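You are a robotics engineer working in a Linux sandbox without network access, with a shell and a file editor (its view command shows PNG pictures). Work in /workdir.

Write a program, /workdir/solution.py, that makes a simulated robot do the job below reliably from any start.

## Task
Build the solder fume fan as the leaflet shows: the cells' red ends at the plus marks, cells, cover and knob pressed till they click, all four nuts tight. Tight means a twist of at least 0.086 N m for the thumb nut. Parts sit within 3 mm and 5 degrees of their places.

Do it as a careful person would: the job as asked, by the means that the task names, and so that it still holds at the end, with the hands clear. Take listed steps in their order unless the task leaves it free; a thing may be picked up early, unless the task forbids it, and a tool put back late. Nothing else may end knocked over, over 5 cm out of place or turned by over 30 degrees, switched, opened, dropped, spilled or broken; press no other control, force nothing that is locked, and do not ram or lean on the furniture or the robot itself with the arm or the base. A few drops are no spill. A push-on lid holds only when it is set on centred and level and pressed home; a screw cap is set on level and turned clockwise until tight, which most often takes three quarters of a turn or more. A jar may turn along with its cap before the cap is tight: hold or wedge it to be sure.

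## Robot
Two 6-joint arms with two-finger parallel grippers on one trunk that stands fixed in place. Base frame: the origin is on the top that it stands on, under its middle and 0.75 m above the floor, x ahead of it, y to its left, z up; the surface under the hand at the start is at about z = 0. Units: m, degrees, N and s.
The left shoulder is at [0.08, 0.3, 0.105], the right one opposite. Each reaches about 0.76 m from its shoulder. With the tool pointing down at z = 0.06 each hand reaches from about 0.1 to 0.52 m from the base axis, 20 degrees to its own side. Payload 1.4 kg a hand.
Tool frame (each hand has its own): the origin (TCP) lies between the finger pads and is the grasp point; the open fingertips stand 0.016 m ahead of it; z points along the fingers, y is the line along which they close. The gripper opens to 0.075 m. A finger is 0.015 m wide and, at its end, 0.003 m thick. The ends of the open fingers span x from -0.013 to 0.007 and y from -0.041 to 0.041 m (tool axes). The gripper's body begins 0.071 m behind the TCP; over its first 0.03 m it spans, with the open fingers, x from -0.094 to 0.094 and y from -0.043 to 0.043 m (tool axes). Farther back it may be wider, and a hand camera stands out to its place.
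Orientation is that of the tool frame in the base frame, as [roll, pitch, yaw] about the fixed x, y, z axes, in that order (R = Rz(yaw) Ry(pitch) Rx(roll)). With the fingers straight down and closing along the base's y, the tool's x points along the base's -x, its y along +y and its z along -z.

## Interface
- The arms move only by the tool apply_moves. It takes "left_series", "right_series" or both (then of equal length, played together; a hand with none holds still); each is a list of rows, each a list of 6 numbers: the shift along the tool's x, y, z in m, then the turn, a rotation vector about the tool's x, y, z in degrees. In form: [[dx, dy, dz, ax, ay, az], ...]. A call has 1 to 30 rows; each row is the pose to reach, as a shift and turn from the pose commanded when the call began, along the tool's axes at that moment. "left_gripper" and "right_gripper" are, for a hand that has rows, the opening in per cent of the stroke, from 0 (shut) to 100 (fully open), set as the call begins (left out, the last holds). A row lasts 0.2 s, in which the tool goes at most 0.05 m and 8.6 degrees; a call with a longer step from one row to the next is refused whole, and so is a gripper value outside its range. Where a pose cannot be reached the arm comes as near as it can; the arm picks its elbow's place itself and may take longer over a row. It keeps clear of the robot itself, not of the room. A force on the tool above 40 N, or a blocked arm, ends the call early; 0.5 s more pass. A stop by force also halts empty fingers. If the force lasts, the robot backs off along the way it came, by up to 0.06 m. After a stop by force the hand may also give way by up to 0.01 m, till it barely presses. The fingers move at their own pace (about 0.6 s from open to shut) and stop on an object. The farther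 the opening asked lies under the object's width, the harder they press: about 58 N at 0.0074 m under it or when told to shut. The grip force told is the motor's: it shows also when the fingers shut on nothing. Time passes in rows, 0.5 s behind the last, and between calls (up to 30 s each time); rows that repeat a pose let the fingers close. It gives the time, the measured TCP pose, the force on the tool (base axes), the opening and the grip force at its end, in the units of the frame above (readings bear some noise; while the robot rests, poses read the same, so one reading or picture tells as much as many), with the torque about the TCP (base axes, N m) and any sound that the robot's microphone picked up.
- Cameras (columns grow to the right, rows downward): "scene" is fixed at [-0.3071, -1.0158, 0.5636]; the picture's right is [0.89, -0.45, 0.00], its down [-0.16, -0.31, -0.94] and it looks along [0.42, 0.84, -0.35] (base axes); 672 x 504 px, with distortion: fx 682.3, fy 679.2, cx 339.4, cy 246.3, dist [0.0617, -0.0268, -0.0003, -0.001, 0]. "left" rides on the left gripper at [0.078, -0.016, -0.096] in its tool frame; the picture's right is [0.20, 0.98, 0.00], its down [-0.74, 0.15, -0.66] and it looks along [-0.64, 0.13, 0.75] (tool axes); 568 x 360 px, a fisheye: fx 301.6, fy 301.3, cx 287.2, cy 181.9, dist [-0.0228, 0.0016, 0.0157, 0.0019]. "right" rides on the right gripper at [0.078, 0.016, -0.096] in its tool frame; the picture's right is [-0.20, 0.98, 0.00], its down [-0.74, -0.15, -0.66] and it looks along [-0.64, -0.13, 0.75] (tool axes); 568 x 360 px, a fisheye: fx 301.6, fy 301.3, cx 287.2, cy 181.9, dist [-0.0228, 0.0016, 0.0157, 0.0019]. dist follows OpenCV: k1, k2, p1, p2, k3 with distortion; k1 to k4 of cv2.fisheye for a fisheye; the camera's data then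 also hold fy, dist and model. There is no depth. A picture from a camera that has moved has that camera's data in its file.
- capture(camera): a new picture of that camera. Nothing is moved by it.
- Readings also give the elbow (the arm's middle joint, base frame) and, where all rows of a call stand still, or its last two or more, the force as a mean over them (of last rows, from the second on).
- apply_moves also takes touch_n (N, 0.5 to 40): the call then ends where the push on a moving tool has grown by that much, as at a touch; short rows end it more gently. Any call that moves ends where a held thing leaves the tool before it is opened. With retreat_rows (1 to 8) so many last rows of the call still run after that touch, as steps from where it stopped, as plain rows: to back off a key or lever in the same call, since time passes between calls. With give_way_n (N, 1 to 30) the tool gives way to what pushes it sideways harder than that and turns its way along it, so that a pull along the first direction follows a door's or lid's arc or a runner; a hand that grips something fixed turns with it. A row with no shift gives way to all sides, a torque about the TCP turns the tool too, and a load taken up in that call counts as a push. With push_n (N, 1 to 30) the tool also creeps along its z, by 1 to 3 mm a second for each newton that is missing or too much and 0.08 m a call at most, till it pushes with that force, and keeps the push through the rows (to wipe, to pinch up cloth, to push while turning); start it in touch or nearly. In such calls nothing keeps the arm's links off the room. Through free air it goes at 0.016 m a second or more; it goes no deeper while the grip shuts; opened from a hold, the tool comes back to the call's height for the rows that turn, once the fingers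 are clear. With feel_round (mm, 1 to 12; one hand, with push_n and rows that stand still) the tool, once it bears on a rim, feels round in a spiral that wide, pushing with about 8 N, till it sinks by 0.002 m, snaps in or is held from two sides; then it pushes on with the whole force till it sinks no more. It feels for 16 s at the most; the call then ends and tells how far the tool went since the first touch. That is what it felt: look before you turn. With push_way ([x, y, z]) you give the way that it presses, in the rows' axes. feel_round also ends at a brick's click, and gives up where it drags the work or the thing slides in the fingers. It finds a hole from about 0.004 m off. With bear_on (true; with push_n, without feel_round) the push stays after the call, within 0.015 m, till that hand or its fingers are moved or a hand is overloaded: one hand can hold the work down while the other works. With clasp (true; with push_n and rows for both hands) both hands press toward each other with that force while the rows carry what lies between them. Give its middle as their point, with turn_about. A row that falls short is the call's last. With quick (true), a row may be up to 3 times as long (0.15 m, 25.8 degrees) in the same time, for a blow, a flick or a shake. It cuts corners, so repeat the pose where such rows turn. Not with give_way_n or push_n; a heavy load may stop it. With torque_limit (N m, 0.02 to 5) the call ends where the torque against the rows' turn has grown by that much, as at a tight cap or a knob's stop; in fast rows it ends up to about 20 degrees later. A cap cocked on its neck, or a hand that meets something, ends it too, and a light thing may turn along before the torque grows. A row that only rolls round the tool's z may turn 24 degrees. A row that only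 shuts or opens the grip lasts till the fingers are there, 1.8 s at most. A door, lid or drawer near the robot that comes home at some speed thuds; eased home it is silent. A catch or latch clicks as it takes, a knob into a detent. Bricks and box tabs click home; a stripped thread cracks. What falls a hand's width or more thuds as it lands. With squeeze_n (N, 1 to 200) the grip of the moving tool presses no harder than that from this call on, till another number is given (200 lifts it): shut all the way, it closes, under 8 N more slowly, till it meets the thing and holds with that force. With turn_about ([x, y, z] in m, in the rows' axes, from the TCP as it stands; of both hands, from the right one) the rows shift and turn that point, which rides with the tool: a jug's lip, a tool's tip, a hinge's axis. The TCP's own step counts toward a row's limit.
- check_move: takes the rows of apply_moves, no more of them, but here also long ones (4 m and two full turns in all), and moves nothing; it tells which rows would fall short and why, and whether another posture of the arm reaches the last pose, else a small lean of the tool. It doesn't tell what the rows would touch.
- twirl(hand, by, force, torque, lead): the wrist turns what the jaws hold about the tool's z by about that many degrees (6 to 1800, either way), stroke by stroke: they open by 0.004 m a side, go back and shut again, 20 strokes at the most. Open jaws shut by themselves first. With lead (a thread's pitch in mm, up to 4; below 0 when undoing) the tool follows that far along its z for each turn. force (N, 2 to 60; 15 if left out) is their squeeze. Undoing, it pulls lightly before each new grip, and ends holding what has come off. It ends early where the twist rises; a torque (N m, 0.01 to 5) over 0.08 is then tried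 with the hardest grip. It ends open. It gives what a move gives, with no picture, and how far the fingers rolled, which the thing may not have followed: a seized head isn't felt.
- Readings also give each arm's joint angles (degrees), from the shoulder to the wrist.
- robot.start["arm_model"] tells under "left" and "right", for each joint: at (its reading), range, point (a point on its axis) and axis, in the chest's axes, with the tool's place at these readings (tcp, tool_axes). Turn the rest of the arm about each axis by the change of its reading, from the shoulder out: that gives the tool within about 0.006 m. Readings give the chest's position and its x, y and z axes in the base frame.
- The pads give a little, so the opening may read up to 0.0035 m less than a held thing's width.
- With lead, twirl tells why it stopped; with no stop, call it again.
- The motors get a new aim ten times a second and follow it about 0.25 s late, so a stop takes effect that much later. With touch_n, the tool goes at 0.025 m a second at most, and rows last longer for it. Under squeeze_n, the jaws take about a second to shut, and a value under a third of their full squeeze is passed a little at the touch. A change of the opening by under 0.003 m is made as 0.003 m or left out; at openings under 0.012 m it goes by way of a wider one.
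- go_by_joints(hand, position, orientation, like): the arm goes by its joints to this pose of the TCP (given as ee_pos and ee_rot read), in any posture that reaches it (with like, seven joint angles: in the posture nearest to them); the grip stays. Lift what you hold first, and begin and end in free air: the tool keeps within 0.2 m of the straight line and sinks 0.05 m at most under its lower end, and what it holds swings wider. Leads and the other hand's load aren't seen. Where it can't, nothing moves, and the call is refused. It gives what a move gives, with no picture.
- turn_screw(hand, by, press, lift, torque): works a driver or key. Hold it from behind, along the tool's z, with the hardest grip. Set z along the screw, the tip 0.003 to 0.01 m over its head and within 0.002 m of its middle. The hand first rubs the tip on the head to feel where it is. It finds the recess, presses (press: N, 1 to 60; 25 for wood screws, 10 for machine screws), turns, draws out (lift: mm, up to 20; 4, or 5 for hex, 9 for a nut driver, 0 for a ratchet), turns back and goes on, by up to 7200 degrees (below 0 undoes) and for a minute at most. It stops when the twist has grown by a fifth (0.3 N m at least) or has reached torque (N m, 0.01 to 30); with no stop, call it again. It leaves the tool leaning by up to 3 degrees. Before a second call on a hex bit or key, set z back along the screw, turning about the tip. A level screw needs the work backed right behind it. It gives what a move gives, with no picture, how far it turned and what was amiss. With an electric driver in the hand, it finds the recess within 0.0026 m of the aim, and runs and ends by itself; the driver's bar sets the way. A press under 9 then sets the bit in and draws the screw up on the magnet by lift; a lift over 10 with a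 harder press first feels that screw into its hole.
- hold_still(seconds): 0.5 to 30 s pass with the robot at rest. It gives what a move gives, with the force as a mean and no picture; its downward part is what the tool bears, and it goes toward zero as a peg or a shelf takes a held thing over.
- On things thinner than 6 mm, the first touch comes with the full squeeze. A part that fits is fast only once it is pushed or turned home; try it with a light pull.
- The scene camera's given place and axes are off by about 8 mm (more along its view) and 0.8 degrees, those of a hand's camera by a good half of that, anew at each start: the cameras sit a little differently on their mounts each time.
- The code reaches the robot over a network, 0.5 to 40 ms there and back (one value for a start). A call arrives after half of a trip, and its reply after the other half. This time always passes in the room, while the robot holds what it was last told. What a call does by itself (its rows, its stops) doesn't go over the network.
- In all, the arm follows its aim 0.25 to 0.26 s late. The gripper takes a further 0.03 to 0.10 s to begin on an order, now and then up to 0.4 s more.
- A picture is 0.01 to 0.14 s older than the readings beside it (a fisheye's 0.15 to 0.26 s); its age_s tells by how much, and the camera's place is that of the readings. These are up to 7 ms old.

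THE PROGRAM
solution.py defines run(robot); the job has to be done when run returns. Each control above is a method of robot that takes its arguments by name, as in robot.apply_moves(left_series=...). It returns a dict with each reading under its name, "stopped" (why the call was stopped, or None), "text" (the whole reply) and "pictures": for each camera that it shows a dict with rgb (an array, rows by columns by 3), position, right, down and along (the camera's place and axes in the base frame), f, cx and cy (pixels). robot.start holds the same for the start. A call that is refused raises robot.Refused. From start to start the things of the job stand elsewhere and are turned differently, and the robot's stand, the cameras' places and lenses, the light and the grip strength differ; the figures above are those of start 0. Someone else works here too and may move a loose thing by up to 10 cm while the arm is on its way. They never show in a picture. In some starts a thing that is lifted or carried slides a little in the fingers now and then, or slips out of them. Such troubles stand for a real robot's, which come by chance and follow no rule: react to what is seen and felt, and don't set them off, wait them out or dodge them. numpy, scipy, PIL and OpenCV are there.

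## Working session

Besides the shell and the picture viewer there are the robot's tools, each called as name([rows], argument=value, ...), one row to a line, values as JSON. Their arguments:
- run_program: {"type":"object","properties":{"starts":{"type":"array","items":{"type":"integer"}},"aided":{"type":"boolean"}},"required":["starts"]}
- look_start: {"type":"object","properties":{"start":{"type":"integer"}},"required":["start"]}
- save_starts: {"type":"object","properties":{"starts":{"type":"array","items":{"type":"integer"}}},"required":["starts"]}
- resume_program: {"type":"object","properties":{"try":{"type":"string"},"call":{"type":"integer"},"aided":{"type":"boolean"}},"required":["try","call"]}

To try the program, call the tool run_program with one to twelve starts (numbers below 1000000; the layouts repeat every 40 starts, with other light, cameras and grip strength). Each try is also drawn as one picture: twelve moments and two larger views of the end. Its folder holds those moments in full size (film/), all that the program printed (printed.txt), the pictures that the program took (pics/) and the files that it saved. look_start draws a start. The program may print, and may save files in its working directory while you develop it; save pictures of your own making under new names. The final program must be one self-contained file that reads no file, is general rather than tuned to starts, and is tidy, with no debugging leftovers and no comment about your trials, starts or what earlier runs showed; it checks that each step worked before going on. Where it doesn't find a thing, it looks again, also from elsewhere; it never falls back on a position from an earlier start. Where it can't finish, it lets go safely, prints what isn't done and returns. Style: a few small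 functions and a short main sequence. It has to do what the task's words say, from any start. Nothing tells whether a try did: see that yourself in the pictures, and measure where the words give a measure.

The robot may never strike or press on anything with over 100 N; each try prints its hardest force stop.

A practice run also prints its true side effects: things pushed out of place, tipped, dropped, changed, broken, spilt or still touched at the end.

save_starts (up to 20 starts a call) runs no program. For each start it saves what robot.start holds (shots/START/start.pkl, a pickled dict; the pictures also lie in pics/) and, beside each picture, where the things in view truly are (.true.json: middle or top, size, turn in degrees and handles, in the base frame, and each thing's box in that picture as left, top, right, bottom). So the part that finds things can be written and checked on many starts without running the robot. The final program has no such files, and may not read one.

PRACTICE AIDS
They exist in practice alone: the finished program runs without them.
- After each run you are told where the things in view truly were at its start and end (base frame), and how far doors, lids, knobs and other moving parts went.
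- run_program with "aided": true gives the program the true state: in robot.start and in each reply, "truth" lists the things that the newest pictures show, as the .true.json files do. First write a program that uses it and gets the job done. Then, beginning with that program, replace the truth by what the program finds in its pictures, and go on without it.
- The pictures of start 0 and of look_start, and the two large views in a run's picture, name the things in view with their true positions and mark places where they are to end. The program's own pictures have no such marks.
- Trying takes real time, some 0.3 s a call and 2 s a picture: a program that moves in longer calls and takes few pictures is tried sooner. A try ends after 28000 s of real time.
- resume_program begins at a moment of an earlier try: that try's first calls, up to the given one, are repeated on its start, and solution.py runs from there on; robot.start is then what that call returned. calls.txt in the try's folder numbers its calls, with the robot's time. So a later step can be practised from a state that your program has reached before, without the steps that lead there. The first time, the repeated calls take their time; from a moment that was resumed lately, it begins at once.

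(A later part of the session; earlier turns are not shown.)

```bash
cd /workdir && wc -l src/*.py && cat src/a_geom.py src/b_shapes.py src/c_view.py
```

```text
  147 src/a_geom.py
  146 src/b_shapes.py
  130 src/c_view.py
  213 src/d_belief.py
  131 src/e_arm.py
   88 src/f_find.py
  246 src/g_bench.py
  121 src/h_plan.py
  377 src/i_job.py
 1599 total
"""Builds the solder fume fan with two soft arms and their hand cameras.

The readings of the arms are degrees off, so each picture is matched with shape
models of the fingers and the parts. One Kalman filter keeps the errors of both
arms and the places of all parts, and every move is made in true coordinates.
Lengths are in metres and angles in degrees; the shape models are in millimetres.
"""
import contextlib
import copy
import functools
import itertools

import cv2
import numpy as np
from scipy.linalg import block_diag
from scipy.spatial import ConvexHull
from scipy.spatial.transform import Rotation

MM = 1e-3
UP = np.array([0.0, 0.0, 1.0])


class Setback(Exception):
    """A step did not work; it may be tried again, at a cost in patience."""
    cost = 1


class OutOfReach(Setback):
    """A hand did not get to a pose."""
    cost = 0.5


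class Fruitless(Setback):
    """A long effort, like a search of the whole table, came to nothing."""
    cost = 4


# ---------------------------------------------------------------- poses

def turn(axis, degrees):
    """Rotation about the x, y or z axis (0, 1, 2)."""
    c, s = np.cos(np.radians(degrees)), np.sin(np.radians(degrees))
    i, j = (axis + 1) % 3, (axis + 2) % 3
    R = np.eye(3)
    R[i, i], R[i, j], R[j, i], R[j, j] = c, -s, s, c
    return R


def pose(place=(0, 0, 0), R=np.eye(3)):
    T = np.eye(4)
    T[:3, :3], T[:3, 3] = R, place
    return T


def flat_pose(place, yaw=0.0):
    return pose(place, turn(2, yaw))


def yaw_of(T):
    return np.degrees(np.arctan2(T[1, 0], T[0, 0]))


def tilt_of(T):
    return np.degrees(np.arccos(np.clip(T[2, 2], -1, 1)))


def inverse(T):
    return pose(-T[:3, 3] @ T[:3, :3], T[:3, :3].T)


def act(T, points):
    return points @ T[:3, :3].T + T[:3, 3]


def nudged(T, twist):
    """T shifted by twist[:3] and turned about its own origin by twist[3:] (radians)."""
    return pose(T[:3, 3] + twist[:3], cv2.Rodrigues(np.array(twist[3:], float))[0] @ T[:3, :3])


def twist_between(A, B):
    """The twist that nudges A to B."""
    return np.r_[B[:3, 3] - A[:3, 3], Rotation.from_matrix(B[:3, :3] @ A[:3, :3].T).as_rotvec()]


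def raised(T, height):
    return pose(T[:3, 3] + height * UP, T[:3, :3])


def spread(*sigmas):
    """Variances of a twist from its deviations: three in mm, three in degrees."""
    return np.r_[np.array(sigmas[:3]) * MM, np.radians(sigmas[3:])] ** 2


def pointing_down(place, heading, lean=0.0):
    """Tool pose whose camera looks toward the heading; the fingers lean that way too."""
    return pose(place, turn(2, heading) @ turn(1, 180 - lean))


# ---------------------------------------------------------------- arm geometry
# Both arms use the same six angles here: pan, shoulder, elbow, wrist, side tilt, roll.

LOWEST = np.array([-140, -88, 32, -88, -88, -118.0])
HIGHEST = np.array([140, 118, 175, 88, 88, 118.0])
UPPER_ARM, FOREARM, WRIST = 0.264, np.array([0.245, 0, 0.06]), 0.074
WRIST_TO_TCP = np.array([0.044, 0, 0.1663])
FLIP = np.diag([-1.0, 1.0, -1.0])


def arm_chain(q):
    """Places and axes of the joints, and the tool pose, from the top of the arm's pillar."""
    R = turn(2, q[0])
    places, axes = [np.zeros(3), R[:, 0] * 0.02], [UP, R[:, 1]]
    for angle, link in ((q[1], UPPER_ARM * UP), (q[2] - 90, FOREARM), (q[3] - 90, -WRIST * UP)):
        R = R @ turn(1, angle)
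        places.append(places[-1] + R @ link)
        axes.append(R[:, 1])
    axes[-1] = R[:, 0]
    R = R @ turn(0, q[4]) @ turn(2, q[5]) @ FLIP
    return np.array(places + places[-1:]), np.array(axes + [-R[:, 2]]), pose(places[-1] + R @ WRIST_TO_TCP, R)


def arm_angles(T):
    """Joint angles for a tool pose, seen from the top of the pillar; nan if it is too far."""
    w = T[:3, 3] - T[:3, :3] @ WRIST_TO_TCP
    pan = np.degrees(np.arctan2(w[1], w[0]))
    M = turn(2, -pan) @ T[:3, :3]
    lean = np.arctan2(M[0, 2], -M[2, 2])
    r, h = np.hypot(w[0], w[1]) - 0.02 - WRIST * np.sin(lean), w[2] + WRIST * np.cos(lean)
    a, b, d = UPPER_ARM, np.linalg.norm(FOREARM), np.hypot(r, h)
    if not abs(a - b) < d < a + b:
        return np.full(6, np.nan)
    shoulder = np.degrees(np.arctan2(r, h) - np.arccos((a * a + d * d - b * b) / (2 * a * d)))
    elbow = 180 + np.degrees(np.arctan2(FOREARM[2], FOREARM[0]) - np.arccos((a * a + b * b - d * d) / (2 * a * b)))
    M = turn(1, np.degrees(lean)) @ M
    side = np.degrees(np.arcsin(np.clip(M[1, 2], -1, 1)))
    return np.array([pan, shoulder, elbow, 180 - np.degrees(lean) - shoulder - elbow, side,
                     yaw_of(turn(0, -side) @ M @ FLIP)])


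def gravity_torques(q):
    places, axes, tool = arm_chain(q)
    centres = np.r_[(places[1:4] + places[2:5]) / 2, [places[4], places[4] + 0.07 * tool[:3, 2]]]
    weights = 9.81 * np.array([1.2, 0.9, 0.45, 0.4, 0.7])
    levers = np.array([weights[j - 1:] @ (centres[j - 1:] - places[j]) for j in range(1, 5)])
    return levers[:, 0] * axes[1:5, 1] - levers[:, 1] * axes[1:5, 0]


# ---------------------------------------------------------------- shapes

COLOURS = {  # logarithms, against the table top: brightness, red over green, yellow over blue
    'table': (0, 0, 0), 'slab': (-.55, -.06, -.15), 'slot': (-1.1, -.03, -.1), 'steel': (-.55, 0, 0),
    'black': (-1.35, 0, 0), 'finger': (-1.5, 0, 0), 'white': (.17, 0, 0), 'hole': (-2, np.nan, np.nan),
    'red': (-.68, .85, .5), 'green': (-.55, -.62, .08), 'teal': (-.6, -.74, -.41), 'blue': (-.68, -.42, -.74),
    'orange': (-.48, .64, .92), 'foam': (-1.35, 0, 0), 'brass': (-.45, .22, .85), 'glint': (.3, .02, .2),
    'yellow': (-.22, .19, 1.15)}
BOLD, PLAIN, FINE, VAGUE = 99, 5, 2, 0  # from how many mm away a piece's edges are sought


class Solid:
    """A convex piece of a model: its planes, and sample points along its edges."""

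    def __init__(self, corners, colour, reach=BOLD):
        corners = np.asarray(corners, float)
        hull = ConvexHull(corners)
        planes, face = np.unique(hull.equations.round(5) + 0.0, axis=0, return_inverse=True)
        self.colour, self.reach = colour, reach
        self.normals, self.offsets = planes[:, :3], -planes[:, 3] * MM
        self.centre = (corners.min(0) + corners.max(0)) / 2 * MM
        self.radius = np.linalg.norm(corners * MM - self.centre, axis=1).max()
        self.painted = np.ptp(corners, axis=0).min() < 0.5
        samples = []
        for i, k in itertools.product(range(len(hull.simplices)), range(3)):
            f, g = face[i], face[hull.neighbors[i, k]]
            a, b = corners[np.delete(hull.simplices[i], k)] * MM
            length = np.linalg.norm(b - a)
            if f < g and length > 0.3 * MM:
                n = int(np.ceil(length / (3 * MM)))
                samples += [[*(a + (b - a) * (u + 0.5) / n), *((b - a) / n), f, g] for u in range(n)]
        samples = np.array(samples)
        self.points, self.steps, self.faces = samples[:, :3], samples[:, 3:6], samples[:, 6:].astype(int)
        self.crease = (self.normals[self.faces].prod(1).sum(1) < 0.55) & (not self.painted and colour != 'foam')

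    def outline(self, eye):
        """Which samples lie on edges that show from there."""
        facing = (self.normals @ eye > self.offsets)[self.faces]
        return (facing[:, 0] != facing[:, 1]) | (facing.all(1) & self.crease)

    def hit(self, eye, rays):
        """Distance along each ray (inf for a miss) and the face that it meets."""
        slope = rays @ self.normals.T + 1e-12
        t = (self.offsets - self.normals @ eye) / slope
        entry = np.where(slope < 0, t, -1.0)
        near = entry.max(1)
        return np.where((near > 0) & (near <= np.where(slope > 0, t, 9).min(1)), near, np.inf), entry.argmax(1)

    def distance(self, points):
        return (points @ self.normals.T - self.offsets).max(1)


def block(width, depth, low, high, colour, at=(0, 0), corner=0.0, reach=BOLD):
    arc = np.radians(np.arange(0, 91, 22.5))
    ring = [(at[0] + sx * (width / 2 - corner + corner * np.cos(a)), at[1] + sy * (depth / 2 - corner + corner * np.sin(a)))
            for sx in (-1, 1) for sy in (-1, 1) for a in arc]
    return Solid([(*p, z) for p in set(ring) for z in (low, high)], colour, reach)


def lathe(profile, colour, at=(0, 0), lying=False, reach=BOLD):
    """A round piece from (diameter, height) pairs; a lying one has its axis along x."""
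    n = 24 if profile[0][0] > 5 else 12
    angles = np.arange(n) * 2 * np.pi / n
    scale = 0.5 * (1 + 3.3 / n ** 2)
    corners = np.array([(at[0] + d * scale * np.cos(a), at[1] + d * scale * np.sin(a), z) for d, z in profile for a in angles])
    return Solid(corners[:, [2, 0, 1]] if lying else corners, colour, reach)


def spot(diameter, height, colour, at=(0, 0), reach=FINE):
    return lathe([(diameter, height), (diameter, height + 0.02)], colour, at, reach=reach)


def patch(width, depth, height, colour, at=(0, 0), corner=0.0, reach=BOLD):
    return block(width, depth, height, height + 0.02, colour, at, corner, reach)


SLAB_TOP, FLOOR_TOP, ROD_TOP, SHAFT_TOP = 16.0, 18.0, 73.0, 27.6
STACK, HOLDER, SHAFT = np.array([42.0, 8.0]), np.array([-40.2, 8.0]), np.array([4.0, -34.0])
HOLES = np.array([(25, 25), (-25, 25), (-25, -25), (25, -25)], float)
BAYS = np.array([(0, 15.2), (0, -15.2)])
PILLARS = np.array([(60, 300), (60, -300)])
KEEP_OUT = [block(72, 200, 0, 54, 'black', at) for at in PILLARS]  # over each plate; a hand cannot go in there


def base_solids():
    solids = [block(162, 92, 0, SLAB_TOP - 0.3, 'slab', corner=7),
              block(70.7, 53, SLAB_TOP, FLOOR_TOP, 'black', HOLDER, reach=VAGUE),
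              lathe([(9.6, SLAB_TOP), (9.6, 18)], 'steel', SHAFT, reach=VAGUE),
              lathe([(5, 18), (5, SHAFT_TOP)], 'steel', SHAFT, reach=VAGUE)]
    solids += [patch(37.8, 3, SLAB_TOP, 'slot', STACK + (0, 6 * k), 1.4, FINE) for k in range(-3, 4)]
    solids += [lathe([(3.6, SLAB_TOP), (3.6, ROD_TOP - 1.2), (2, ROD_TOP)], 'steel', STACK + h) for h in HOLES]
    solids += [block(1.2, 53, FLOOR_TOP, 31.4, 'black', HOLDER + (x, 0)) for x in (-34.6, 34.6)]
    for bay in HOLDER + BAYS:
        solids += [patch(12.9, 12.9, FLOOR_TOP + 0.05, 'red', bay + (24.1, 0)),
                   patch(8, 3.7, FLOOR_TOP + 0.05, 'white', bay + (-24, 3.2))]
        solids += [block(7, 1.2, FLOOR_TOP, 29, 'black', bay + (x, y), reach=VAGUE) for x in (-23, 23) for y in (-10, 10)]
    return solids


def trunk_solids():
    """The robot's own foot and pole, and the pillars of its arms on their plates."""
    ring = [(18 * np.cos(a), 18 * np.sin(a), 0) for a in np.arange(12) * np.pi / 6]
    return [lathe([(100, 0), (100, 45)], 'steel'), lathe([(80, 45), (70, 75), (50, 105)], 'black', reach=VAGUE),
            Solid(np.r_[np.add(ring, (5, 0, 100)), np.add(ring, (-75, 0, 320))], 'black', VAGUE),
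            *(lathe([(66, 0), (66, 170)], 'black', at, reach=VAGUE) for at in PILLARS),
            *(block(70, 200, 0, 2, 'black', at, reach=VAGUE) for at in PILLARS)]


def corner_holes(height):
    return [spot(4.2, height + 0.05, 'hole', h, PLAIN) for h in HOLES]


SOLIDS = {
    'base': base_solids(),
    'trunk': trunk_solids(),
    'cell': [lathe([(18, -32.5), (18, 20.5)], 'green', lying=True), lathe([(18, 20.5), (18, 32.5)], 'red', lying=True)],
    'cover': [block(76, 58, 0, 24, 'teal', corner=3)],
    'knob': [lathe([(16.5, 0), (16.5, 15)], 'yellow')],
    'spacer': [lathe([(12.8, 0.4), (12.8, 8.6)], 'blue'), spot(4.2, 9, 'hole')],
    'fan': [block(60, 60, 0, 25, 'black', corner=3), spot(19.3, 25.05, 'white', reach=BOLD)] + corner_holes(25),
    'frame': [block(60, 9.75, 0, 12, 'orange', (0, y), 3) for y in (-25.1, 25.1)] + corner_holes(12)
    + [block(9.75, 54, 0, 12, 'orange', (x, 0)) for x in (-25.1, 25.1)] + [block(41, 41, 0, 2, 'black', reach=VAGUE)],
    'filter': [block(39, 39, 0.4, 9, 'foam', corner=1.5)],
    'guard': [block(60, 60, 0, 5, 'white', corner=3)] + corner_holes(5)
    + [spot(d, 5.05 + k * 0.03, ('slot', 'white')[k % 2]) for k, d in enumerate((45, 40.4, 35.6, 31, 26.2, 21.6, 16.8, 12.2))]
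    + [patch(46, 2.4, 5.35, 'white', reach=VAGUE), patch(2.4, 46, 5.35, 'white', reach=VAGUE)],
    'nut': [lathe([(16.9, 3.2), (16.9, 11.6)], 'brass'), lathe([(12.5, 0), (12.5, 3.2)], 'brass', reach=VAGUE),
            spot(3.8, 12, 'hole')]}


FINGER_TIP = 16.0
FINGER_RINGS = [  # corners of a finger's cross sections, from its tip up
    [(6.5, -0.35, 14.7), (6.5, 2.9, 14.7), (-6, 0, 14.9), (-6, 3.2, 14.9)],
    [(6.4, 0.86, -9.8), (5.9, 7.42, -9.8), (-26.7, 0.45, -9.6), (-26.7, 6, -9.6)],
    [(6.3, 2.34, -39.7), (6.3, 19.23, -39.7), (-55.4, 2.87, -39.4), (-55.4, 16, -39.4)],
    [(8, 2.4, -51), (8, 26, -51), (-95, 3, -51), (-95, 26, -51)],
    [(8, 2.4, -72), (8, 28, -72), (-95, 3, -72), (-95, 28, -72)]]
FINGERS = {side: [Solid(np.array(FINGER_RINGS[k] + FINGER_RINGS[k + 1]) * (1, side, 1), 'finger', BOLD if k < 2 else VAGUE) for k in range(4)]
           for side in (1, -1)}
PALM = block(102, 90, -110, -60, 'finger', (-43, 0), reach=VAGUE)


def hand_pieces(T, gap):
    return [(solid, T @ pose((0, side * gap / 2, 0))) for side in FINGERS for solid in FINGERS[side]] + [(PALM, T)]


# ---------------------------------------------------------------- pictures

CONTRAST = np.array([[.33, .34, .33], [1, -1, 0], [.5, .5, -1]])
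GAMMA = 1.6


class View:
    """A hand camera's picture, with the arm's readings at that moment."""

    def __init__(self, picture, tool):
        self.tool, self.readings, self.gap = tool, (tool.q, tool.play, tool.gap), tool.gap
        self.rgb = cv2.GaussianBlur(picture['rgb'].astype(np.float32), (0, 0), 0.5)
        self.focus = np.array([picture['f'], picture['fy']])
        self.middle = np.array([picture['cx'], picture['cy']])
        self.bend = np.r_[np.array(picture['dist'][:4], float)[::-1], 1]
        self.size = np.array(self.rgb.shape[1::-1])
        self.T = tool.camera.T

    def colours(self):
        """Each pixel's colour against the table's, and whether the hand leaves it free."""
        coarse = np.stack(np.meshgrid(np.arange(2, self.size[0], 4), np.arange(2, self.size[1], 4)), -1)
        rays = self.rays(coarse.reshape(-1, 2))
        free = np.isinf(cast(hand_pieces(self.T @ inverse(self.tool.camera.local), self.gap), self.T[:3, 3], rays)[0])
        near = self.rgb[2::4, 2::4].reshape(-1, 3)[free & (rays[:, 2] < -0.5)]
        low, high = np.percentile(near.sum(1), (50, 85))
        white = np.median(near[(near.sum(1) >= low) & (near.sum(1) <= high)], axis=0)
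        free = cv2.resize(cv2.erode(free.reshape(coarse.shape[:2]).astype(np.float32), np.ones((3, 3))), tuple(self.size))
        return np.dstack([np.log((self.rgb + 4) / (white + 4)) @ CONTRAST.T, free]).astype(np.float32)

    def pixels(self, points):
        p = (points - self.T[:3, 3]) @ self.T[:3, :3]
        r = np.hypot(p[..., 0], p[..., 1]) + 1e-12
        angle = np.arctan2(r, p[..., 2])
        return p[..., :2] * (angle * np.polyval(self.bend, angle ** 2) / r)[..., None] * self.focus + self.middle

    def rays(self, pixels):
        m = (pixels - self.middle) / self.focus
        r = angle = np.hypot(m[..., 0], m[..., 1]) + 1e-12
        for _ in range(4):
            angle = r / np.polyval(self.bend, angle ** 2)
        return np.concatenate([m * (np.sin(angle) / r)[..., None], np.cos(angle)[..., None]], -1) @ self.T[:3, :3].T

    def shades_at(self, points):
        """Colours at a grid of points in the room, and how well each is seen."""
        seen = cv2.remap(self.colours, self.pixels(points).astype(np.float32), None, cv2.INTER_LINEAR)
        return seen[..., :3], seen[..., 3] * np.minimum((0.25 / np.linalg.norm(points - self.T[:3, 3], axis=-1)) ** 4, 1.5)

    def inside(self, pixels, border=5):
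        return ((pixels > border) & (pixels < self.size - 1 - border)).all(-1)


def cast(pieces, eye, rays):
    """For each ray the distance to the nearest (solid, pose) piece, its number and its shading."""
    depth, which, shade = np.full(len(rays), np.inf), np.full(len(rays), -1), np.ones(len(rays))
    for k, (solid, T) in enumerate(pieces):
        to_centre = act(T, solid.centre) - eye
        far = np.linalg.norm(to_centre)
        near = np.flatnonzero(rays @ to_centre > (np.sqrt(far ** 2 - solid.radius ** 2) if far > solid.radius else -far))
        if len(near):
            t, face = solid.hit((eye - T[:3, 3]) @ T[:3, :3], rays[near] @ T[:3, :3])
            first = t < depth[near]
            near = near[first]
            depth[near], which[near] = t[first], k
            shade[near] = 0.55 + 0.45 * np.clip(solid.normals[face[first]] @ T[2, :3], 0, 1)
    return depth, which, shade


class Edges:
    """The edges of some pieces as they should show in a view, and where they are found."""

    def __init__(self, view, pieces, wanted):
        eye = view.T[:3, 3]
        rows = [np.zeros((0, 7))]
        for k in np.flatnonzero(wanted):
            solid, T = pieces[k]
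            shown = solid.outline((eye - T[:3, 3]) @ T[:3, :3])
            rows.append(np.c_[act(T, solid.points[shown]), solid.steps[shown] @ T[:3, :3].T, np.full(shown.sum(), k)])
        rows = np.concatenate(rows)
        rows = rows[view.inside(view.pixels(rows[:, :3]))]
        self.points, self.piece = rows[:, :3], rows[:, 6].astype(int)
        self.limit = np.array([solid.reach for solid, _ in pieces])[self.piece] * MM
        self.limit = np.maximum(self.limit * view.focus[0] / np.linalg.norm(self.points - eye, axis=1), 2.6)
        self.pixels = view.pixels(self.points)
        along = view.pixels(self.points + rows[:, 3:6]) - self.pixels
        length = np.linalg.norm(along, axis=1) + 1e-9
        self.share = np.minimum(length / 3, 1)
        self.normal = along[:, ::-1] * [-1, 1] / length[:, None]
        rays = np.concatenate([view.rays(self.pixels + side * self.normal) for side in (0, -1, 1)])
        depth, which, shade = (a.reshape(3, -1) for a in cast(pieces, eye, rays))
        colours = np.array([COLOURS[solid.colour] for solid, _ in pieces] + [COLOURS['table']])[which]
        colours[..., 0] += np.log(shade)
        shiny = np.array([solid.colour == 'brass' for solid, _ in pieces] + [False])[which] & (shade > 0.97)
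        colours = np.stack([colours, np.where(shiny[..., None], COLOURS['glint'], colours)], 2)
        self.step = np.nan_to_num(colours[2] - colours[1])
        self.keep((depth[0] > np.linalg.norm(self.points - eye, axis=1) - 0.6 * MM)
                  & (np.linalg.norm(self.step[:, 0], axis=1) > 0.2) & (self.share > 0.1))

    def keep(self, chosen):
        for name, value in vars(self).items():
            setattr(self, name, value[chosen])

    def search(self, view, reach):
        """Looks up to reach pixels across each edge for the expected step in colour."""
        k = np.arange(-reach.max() - 2, reach.max() + 2.1, 0.5)
        grid = (self.pixels[:, None, None] + k[:, None, None] * self.normal[:, None, None]
                + np.array([-1.2, 0, 1.2])[:, None] * (self.normal[:, ::-1] * [1, -1])[:, None, None])
        grid = grid.astype(np.float32).reshape(len(grid), -1, 2)
        profile = cv2.remap(view.rgb, grid, None, cv2.INTER_LINEAR, borderMode=cv2.BORDER_REPLICATE)
        profile, k = profile.reshape(len(grid), -1, 3, 3).mean(2), k[2:-2]
        steps = np.log((profile[:, 4:] + 6) / (profile[:, :-4] + 6)) @ CONTRAST.T
        size = np.linalg.norm(self.step, axis=2, keepdims=True) + 1e-9
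        score = self.step / size @ steps.swapaxes(1, 2)
        off_colour = np.sqrt(np.maximum((steps ** 2).sum(2)[:, None] - score ** 2, 0))
        score = np.minimum(score - 0.3 * off_colour, 0.6 * size + 0.2 * score).max(1)
        best = np.arange(len(grid)), (score * np.exp(-0.5 * (k / reach[:, None]) ** 2) * (abs(k) <= reach[:, None])).argmax(1)
        slope = profile[:, 4:] ** GAMMA - profile[:, :-4] ** GAMMA
        slope = np.maximum((slope * slope[best][:, None]).sum(2), 0)
        slope = (slope / (slope[best][:, None] + 1e-9)) ** 2
        self.offset = k[best[1]]
        for _ in range(3):
            weight = slope * np.exp(-0.5 * ((k - self.offset[:, None]) / 1.2) ** 2) + 1e-9
            self.offset = (weight @ k) / weight.sum(1)
        self.strength = np.clip((score[best] - 0.05) / 0.15, 0, 1)

    def gradient(self, view):
        """Pixels that each edge moves along its normal, per metre along each axis."""
        return np.stack([((view.pixels(self.points + 1e-5 * e) - self.pixels) * self.normal).sum(1) for e in np.eye(3)], 1) / 1e-5
```

```bash
cd /workdir && cat src/d_belief.py src/e_arm.py
```

```text
# ---------------------------------------------------------------- what is known

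def lying(shift, yaw, height=0.15):
    """Variances for a thing that lies flat."""
    return spread(shift, shift, height, 0.15, 0.15, yaw)


def pushed(shift, yaw):
    """Variances for a thing that may have been pushed along."""
    return spread(shift, shift, 0, 0, 0, yaw)


class Belief:
    """One Gaussian over the errors of both arms and the places of all things."""

    def __init__(self):
        self.x, self.P = np.zeros(0), np.zeros((0, 0))

    def add(self, mean, variances):
        self.x, self.P = np.r_[self.x, mean], block_diag(self.P, np.diag(variances))
        return slice(len(self.x) - len(mean), len(self.x))

    def saved(self):
        return self.x.copy(), self.P.copy()

    def loosen(self, block, variances, keep=1.0):
        self.x[block] *= keep
        self.P[block] *= keep
        self.P[:, block] *= keep
        self.P[block, block] += variances if variances.ndim == 2 else np.diag(variances)

    def weigh(self, J, weights, residuals):
        """The step and the covariance that some measurements lead to."""
        P = np.linalg.solve(np.eye(len(self.x)) + self.P @ (J.T * weights @ J), self.P)
        return P @ (J.T @ (weights * residuals)), (P + P.T) / 2


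class Frame:
    """An uncertain pose, which rides on a parent frame or stands in the room."""

    def __init__(self, belief, parent=None, anchor=np.eye(4), variances=np.zeros(6)):
        self.belief, self.block = belief, belief.add(np.zeros(6), variances)
        self.parent, self.anchor = parent, anchor

    def put(self, parent, anchor, variances):
        self.parent, self.anchor = parent, anchor
        self.belief.loosen(self.block, variances, keep=0)

    @property
    def local(self):
        return nudged(self.anchor, self.belief.x[self.block])

    @property
    def T(self):
        return self.parent.T @ self.local if self.parent else self.local

    def jacobian(self):
        """How the frame's twist in the room follows from the belief's state."""
        J, R = np.zeros((6, len(self.belief.x))), np.eye(3)
        if self.parent:
            J, T = self.parent.jacobian(), self.parent.T
            R = T[:3, :3]
            J[:3] += np.cross(J[3:].T, R @ self.local[:3, 3]).T
        J[:, self.block] += block_diag(R, R)
        return J


class Thing(Frame):
    def __init__(self, belief, kind):
        super().__init__(belief)
        self.kind, self.known = kind, False

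    def put(self, parent, anchor, variances):
        super().put(parent, anchor, variances)
        self.known = True

    def loosen(self, variances):
        self.belief.loosen(self.block, variances)

    def pieces(self):
        T = self.T
        return [(solid, T) for solid in SOLIDS[self.kind]]

    def mistaken(self, view):
        """A nut and the knob look alike but for the nut's hole."""
        if self.kind not in ('nut', 'knob'):
            return False
        top = np.stack(np.meshgrid(np.arange(-4, 4.1, 0.5), np.arange(-4, 4.1, 0.5), 13.5 if self.kind == 'knob' else 12), -1)
        brightness = view.shades_at(act(self.T, top[:, :, 0] * MM))[0][..., 0]
        return (np.median(brightness) - brightness.min() > 0.2) != (self.kind == 'nut')


class Tool:
    """The true pose of a hand: the read joint angles and a model of their errors."""
    ERRORS = np.array(  # mean and deviation: offsets, gains, sag per N m, play of the first joint
        [(0, 1.5), (0, 1.2), (0, 1.2), (0, 3), (0, 1.8), (0, 3.5)]
        + [(0.1, 0.15), (0, 0.15), (0.14, 0.15), (0.2, 0.25), (-0.42, 0.15), (0, 0.1)]
        + [(0.05, 0.02), (0.09, 0.04), (0.97, 0.15), (0.68, 0.1), (-0.12, 0.03)])
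    SLACK = spread(0.4, 0.4, 0.4, 0.1, 0.1, 0.1)

    def __init__(self, belief, pillar, mount):
        self.belief, self.pillar = belief, pillar
        self.errors = belief.add(self.ERRORS[:, 0], self.ERRORS[:, 1] ** 2)
        self.foot = Frame(belief, None, pose(pillar, turn(1, -0.8)), spread(12, 8, 8, 0.5, 0.6, 0.1))
        self.slack = belief.add(np.zeros(6), self.SLACK)
        self.camera = Frame(belief, self, mount, spread(4.5, 3, 4.5, 0.3, 0.3, 0.3))
        self.q, self.play, self.gap, self.seen_at, self.memo = np.zeros(6), 0.0, 0.075, None, (None,)

    def terms(self, q):
        return np.c_[np.eye(6), np.diag((q - (0, 25, 80, 75, 0, 0)) / 50),
                     np.diag(np.r_[0, gravity_torques(q), 0])[:, 1:5], np.eye(6)[0] * self.play]

    def chain(self):
        key = (self.q.tobytes(), self.play, self.belief.x[self.errors].tobytes())
        if key != self.memo[0]:
            terms = self.terms(self.q)
            self.memo = key, terms, *arm_chain(self.q + terms @ self.belief.x[self.errors])
        return self.memo[1:]

    @property
    def T(self):
        return nudged(self.foot.T @ self.chain()[-1], self.belief.x[self.slack])

    def jacobian(self):
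        terms, places, axes, T = self.chain()
        J, R = self.foot.jacobian(), self.foot.T[:3, :3]
        J[:3] += np.cross(J[3:].T, R @ T[:3, 3]).T
        J[:, self.errors] = np.radians(np.r_[R @ np.cross(axes, T[:3, 3] - places).T, R @ axes.T]) @ terms
        J[:, self.slack] = np.eye(6)
        return J

    def pose_at(self, q):
        """The true pose at other readings."""
        T = arm_chain(q + self.terms(q) @ self.belief.x[self.errors])[-1]
        return nudged(self.foot.T @ T, self.belief.x[self.slack])

    def angles_for(self, T):
        """The readings at which the hand truly has this pose."""
        q = true = arm_angles(inverse(self.foot.T) @ nudged(T, -self.belief.x[self.slack]))
        for _ in range(2):
            q = true - self.terms(q) @ self.belief.x[self.errors]
        return q

    def room(self, q):
        """Degrees left to the nearest joint stop. The wrist's comes nearer as the elbow straightens."""
        wrist = 72 + q[2] / 3 - q[3] - self.belief.x[self.errors][3]
        return np.nan_to_num(np.r_[q - LOWEST, HIGHEST - q, wrist].min(), nan=-99)

    def arrive(self, q, play, gap):
        """Takes new readings over; the unmodelled slack fades with the way gone."""
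        keep = np.exp(-np.abs(q - self.q).sum() / 60)
        self.belief.loosen(self.slack, self.SLACK * (1 - keep ** 2), keep)
        self.q, self.play, self.gap = q, play, gap

    def pieces(self):
        return hand_pieces(self.T, self.gap)


def edge_terms(view, owners, wanted):
    """The edges that should show of the wanted owners, their owners' numbers and their Jacobian."""
    view.T = view.tool.camera.T
    pieces = [(k, piece) for k, owner in enumerate(owners) for piece in owner.pieces()]
    edges = Edges(view, [piece for _, piece in pieces], [owners[k] in wanted and piece[0].reach for k, piece in pieces])
    owner = np.array([k for k, _ in pieces])[edges.piece]
    gradient = edges.gradient(view)

    def moved_by(frame, chosen):
        return np.c_[gradient[chosen], np.cross(edges.points[chosen] - frame.T[:3, 3], gradient[chosen])] @ frame.jacobian()

    J = -moved_by(view.tool.camera, owner >= 0)
    for k in set(owner):
        J[owner == k] += moved_by(owners[k], owner == k)
    return edges, owner, J


def fit_view(belief, view, things, wanted, widest):
    """Fits the wanted things to a picture. Gives the new covariance and, for each, how well and how much it shows."""
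    owners = [view.tool] + [thing for thing in things if thing.known]
    prior, P, narrow = belief.x.copy(), belief.P, 1.0
    for _ in range(14):
        edges, owner, J = edge_terms(view, owners, [view.tool] + wanted)
        doubt = np.minimum(2.5 * np.sqrt(np.abs(J @ belief.P * J).sum(1)), widest)
        reach = np.maximum(doubt * narrow, 2)
        edges.search(view, reach)
        noise = np.maximum(reach / 3, 0.8)
        weights = edges.share * edges.strength * (reach < edges.limit) / (noise ** 2 + 2 * edges.offset ** 2)
        step, P = belief.weigh(J, weights, edges.offset + J @ (belief.x - prior))
        moved = np.abs(J @ (prior + step - belief.x)).max()
        belief.x, narrow = prior + step, narrow * 0.68
        if narrow * doubt.max() < 1.2 and moved < 0.5:
            break
    found = edges.share * edges.strength * (np.abs(edges.offset) < 1.3)
    shown = {o: edges.share[owner == k].sum() for k, o in enumerate(owners)}
    return P, {o: (found[owner == k].sum() / (shown[o] + 1e-6), shown[o]) for k, o in enumerate(owners)}


def observe(belief, view, things, wanted, widest=30, least=0.5):
    """Takes a picture into the belief. Gives the wanted things that showed where they should."""
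    tool = view.tool
    now = tool.q, tool.play, tool.gap
    tool.arrive(*view.readings)
    prior = belief.x.copy()
    while True:
        P, scores = fit_view(belief, view, things, wanted, widest)
        good = [thing for thing in wanted if scores[thing][0] > least]
        if all(thing in good or scores[thing][1] < 1 for thing in wanted):
            break
        belief.x, wanted = prior.copy(), good
    belief.P, view.T, view.scores = P, tool.camera.T, scores
    tool.arrive(*now)
    return good


# ---------------------------------------------------------------- moving an arm

TRAVEL_HEIGHT = 0.135
ROW_SHIFT, ROW_TURN = 0.035, 7.5
STIFFNESS = np.array([80, 80, 80, 9, 9, 9])  # of the joints, N m per radian


def read_pose(reply, side):
    return pose(reply[side + '_ee_pos'], Rotation.from_euler('xyz', reply[side + '_ee_rot'], degrees=True).as_matrix())


def eased_steps(length):
    """Shares of a way that is so many full rows long, with a soft start and end."""
    n = int(np.ceil(length + 2 * min(1, length + 0.01)))
    speed = np.minimum(np.minimum(np.arange(n) + 1, n - np.arange(n)), 3)
    shares = np.cumsum(speed) / speed.sum()
    return shares if speed.max() / speed.sum() * length <= 1.05 else eased_steps(length + 0.5)


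def rows_apart(A, B, shift=ROW_SHIFT):
    twist = twist_between(A, B)
    return max(np.linalg.norm(twist[:3]) / shift, np.degrees(np.linalg.norm(twist[3:])) / ROW_TURN)


class Arm:
    """Moves a hand to true poses."""

    def __init__(self, robot, side, belief):
        self.robot, self.side, self.sign = robot, side, 1 if side == 'left' else -1
        self.pillar = pose((0.06, 0.3 * self.sign, 0.105))
        mount = Rotation.from_euler('xyz', (-41.04, 0, 90 - 11.7 * self.sign), degrees=True).as_matrix()
        self.tool = Tool(belief, self.pillar[:3, 3], pose((0.0782, -0.0163 * self.sign, -0.0958), mount))
        self.sounds, self.parked, self.was_stopped = '', False, False
        self.take_readings(robot.start)
        self.aim = self.tool.q

    def take_readings(self, reply):
        q = arm_angles(inverse(self.pillar) @ read_pose(reply, self.side))
        self.tool.arrive(q, np.clip(self.tool.play + (q[0] - self.tool.q[0]) / 0.12, -1, 1), reply[self.side + '_finger_gap'])
        self.squeeze = reply[self.side + '_grasp_force']
        self.sounds += str(reply.get('heard') or '')

    def send(self, aims, gap=None, **options):
        """Plays one set of joint aims a row. Tells whether a torque limit ended it."""
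        self.parked = False
        if gap is not None:
            options[self.side + '_gripper'] = float(np.clip(gap / 0.075 * 100, 0, 100))
        for first in range(0, len(aims), 30):
            start, rows, rolled = inverse(arm_chain(self.aim)[-1]), [], np.zeros(3)
            for aim in aims[first:first + 30]:
                twist = twist_between(np.eye(4), start @ arm_chain(aim)[-1])
                if twist[3:] @ rolled < -2:
                    twist[3:] *= 1 - 2 * np.pi / np.linalg.norm(twist[3:])
                rolled = twist[3:]
                rows.append([*map(float, twist[:3]), *map(float, np.degrees(rolled))])
            try:
                reply = self.robot.apply_moves(**{self.side + '_series': rows}, **options)
            except self.robot.Refused as refusal:
                raise Setback(f'a move was refused ({refusal})') from None
            self.take_readings(reply)
            ended = reply['stopped'] or next((key for key in reply if 'reach' in key), None)
            self.aim = self.tool.q if ended else aim
            self.was_stopped |= bool(ended)
            if ended and 'torque_limit' in options and 'torque' in ended:
                return True
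            if ended:
                raise (Setback if reply['stopped'] else OutOfReach)(f'the {self.side} hand was stopped ({ended})')
        return False

    def eased(self, T):
        """T, or the nearest pose that the arm reaches by leaning the hand outward and sinking."""
        out = np.degrees(np.arctan2(*(T - self.pillar)[1::-1, 3]))
        for k in range(40):
            E = pose(T[:3, 3] - max(k - 12, 0) * 3 * MM * UP, turn(2, out) @ turn(1, -2 * min(k, 12)) @ turn(2, -out) @ T[:3, :3])
            if self.tool.room(self.tool.angles_for(E)) > 1.5:
                return E
        raise OutOfReach('a pose is out of reach')

    def glide(self, *poses, shift=ROW_SHIFT, rest=2, **options):
        """Goes along straight lines through some poses."""
        path, start = [], self.tool.pose_at(self.aim)
        for T in poses:
            twist = twist_between(start, T)
            path += [self.tool.angles_for(nudged(start, twist * share)) for share in eased_steps(rows_apart(start, T, shift))]
            start = T
        if np.isnan(path).any():
            raise OutOfReach('a pose is out of reach')
        self.send(list(np.clip(path + path[-1:] * rest, LOWEST + 0.3, HIGHEST - 0.3)), **options)

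    def swing(self, stations, **options):
        """Goes through joint space, by way of some sets of readings."""
        fine = joint_path([self.aim] + list(stations))
        poses = [arm_chain(q)[-1] for q in fine]
        way = np.cumsum([0] + [rows_apart(A, B) + 1e-6 for A, B in zip(poses, poses[1:])])
        path = list(np.array([np.interp(eased_steps(way[-1]) * way[-1], way, column) for column in fine.T]).T)
        self.send(path + path[-1:] * 2, **options)

    def settle(self):
        """In free air: takes a lasting distance between hand and aim, as a stop may leave it, out of the aim."""
        if self.was_stopped and rows_apart(arm_chain(self.aim)[-1], arm_chain(self.tool.q)[-1], 0.015) > 0.2:
            self.aim = self.tool.q
        self.was_stopped = False

    def aloft(self, T):
        return self.eased(raised(T, max(TRAVEL_HEIGHT - T[2, 3], 0)))

    def bear_down(self, T, point, force):
        """Aims so that the soft joints keep the pose T while the hand presses down on a point of its frame."""
        q = self.tool.angles_for(T)
        places, axes, tool = arm_chain(q)
        aim = q - np.degrees(force * np.cross(axes, act(tool, point) - places)[:, 2] / STIFFNESS)
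        self.swing([np.clip(aim, LOWEST + 0.3, HIGHEST - 0.3)])

    def grip(self, gap, rows=4):
        """Moves the fingers. A soft part that rebounds from them ends a call early, so it is repeated."""
        aims = [self.aim] * rows
        for _ in range(3):
            with contextlib.suppress(Setback):
                return self.send(aims, gap)

    def clasps(self):
        return self.squeeze > 2 and self.tool.gap > 3 * MM

    def view(self):
        return View(self.robot.capture(camera=self.side)['pictures'][self.side], self.tool)


def joint_path(corners):
    return np.concatenate([corners[:1]] + [np.linspace(a, b, 12)[1:] for a, b in zip(corners, corners[1:])])
```

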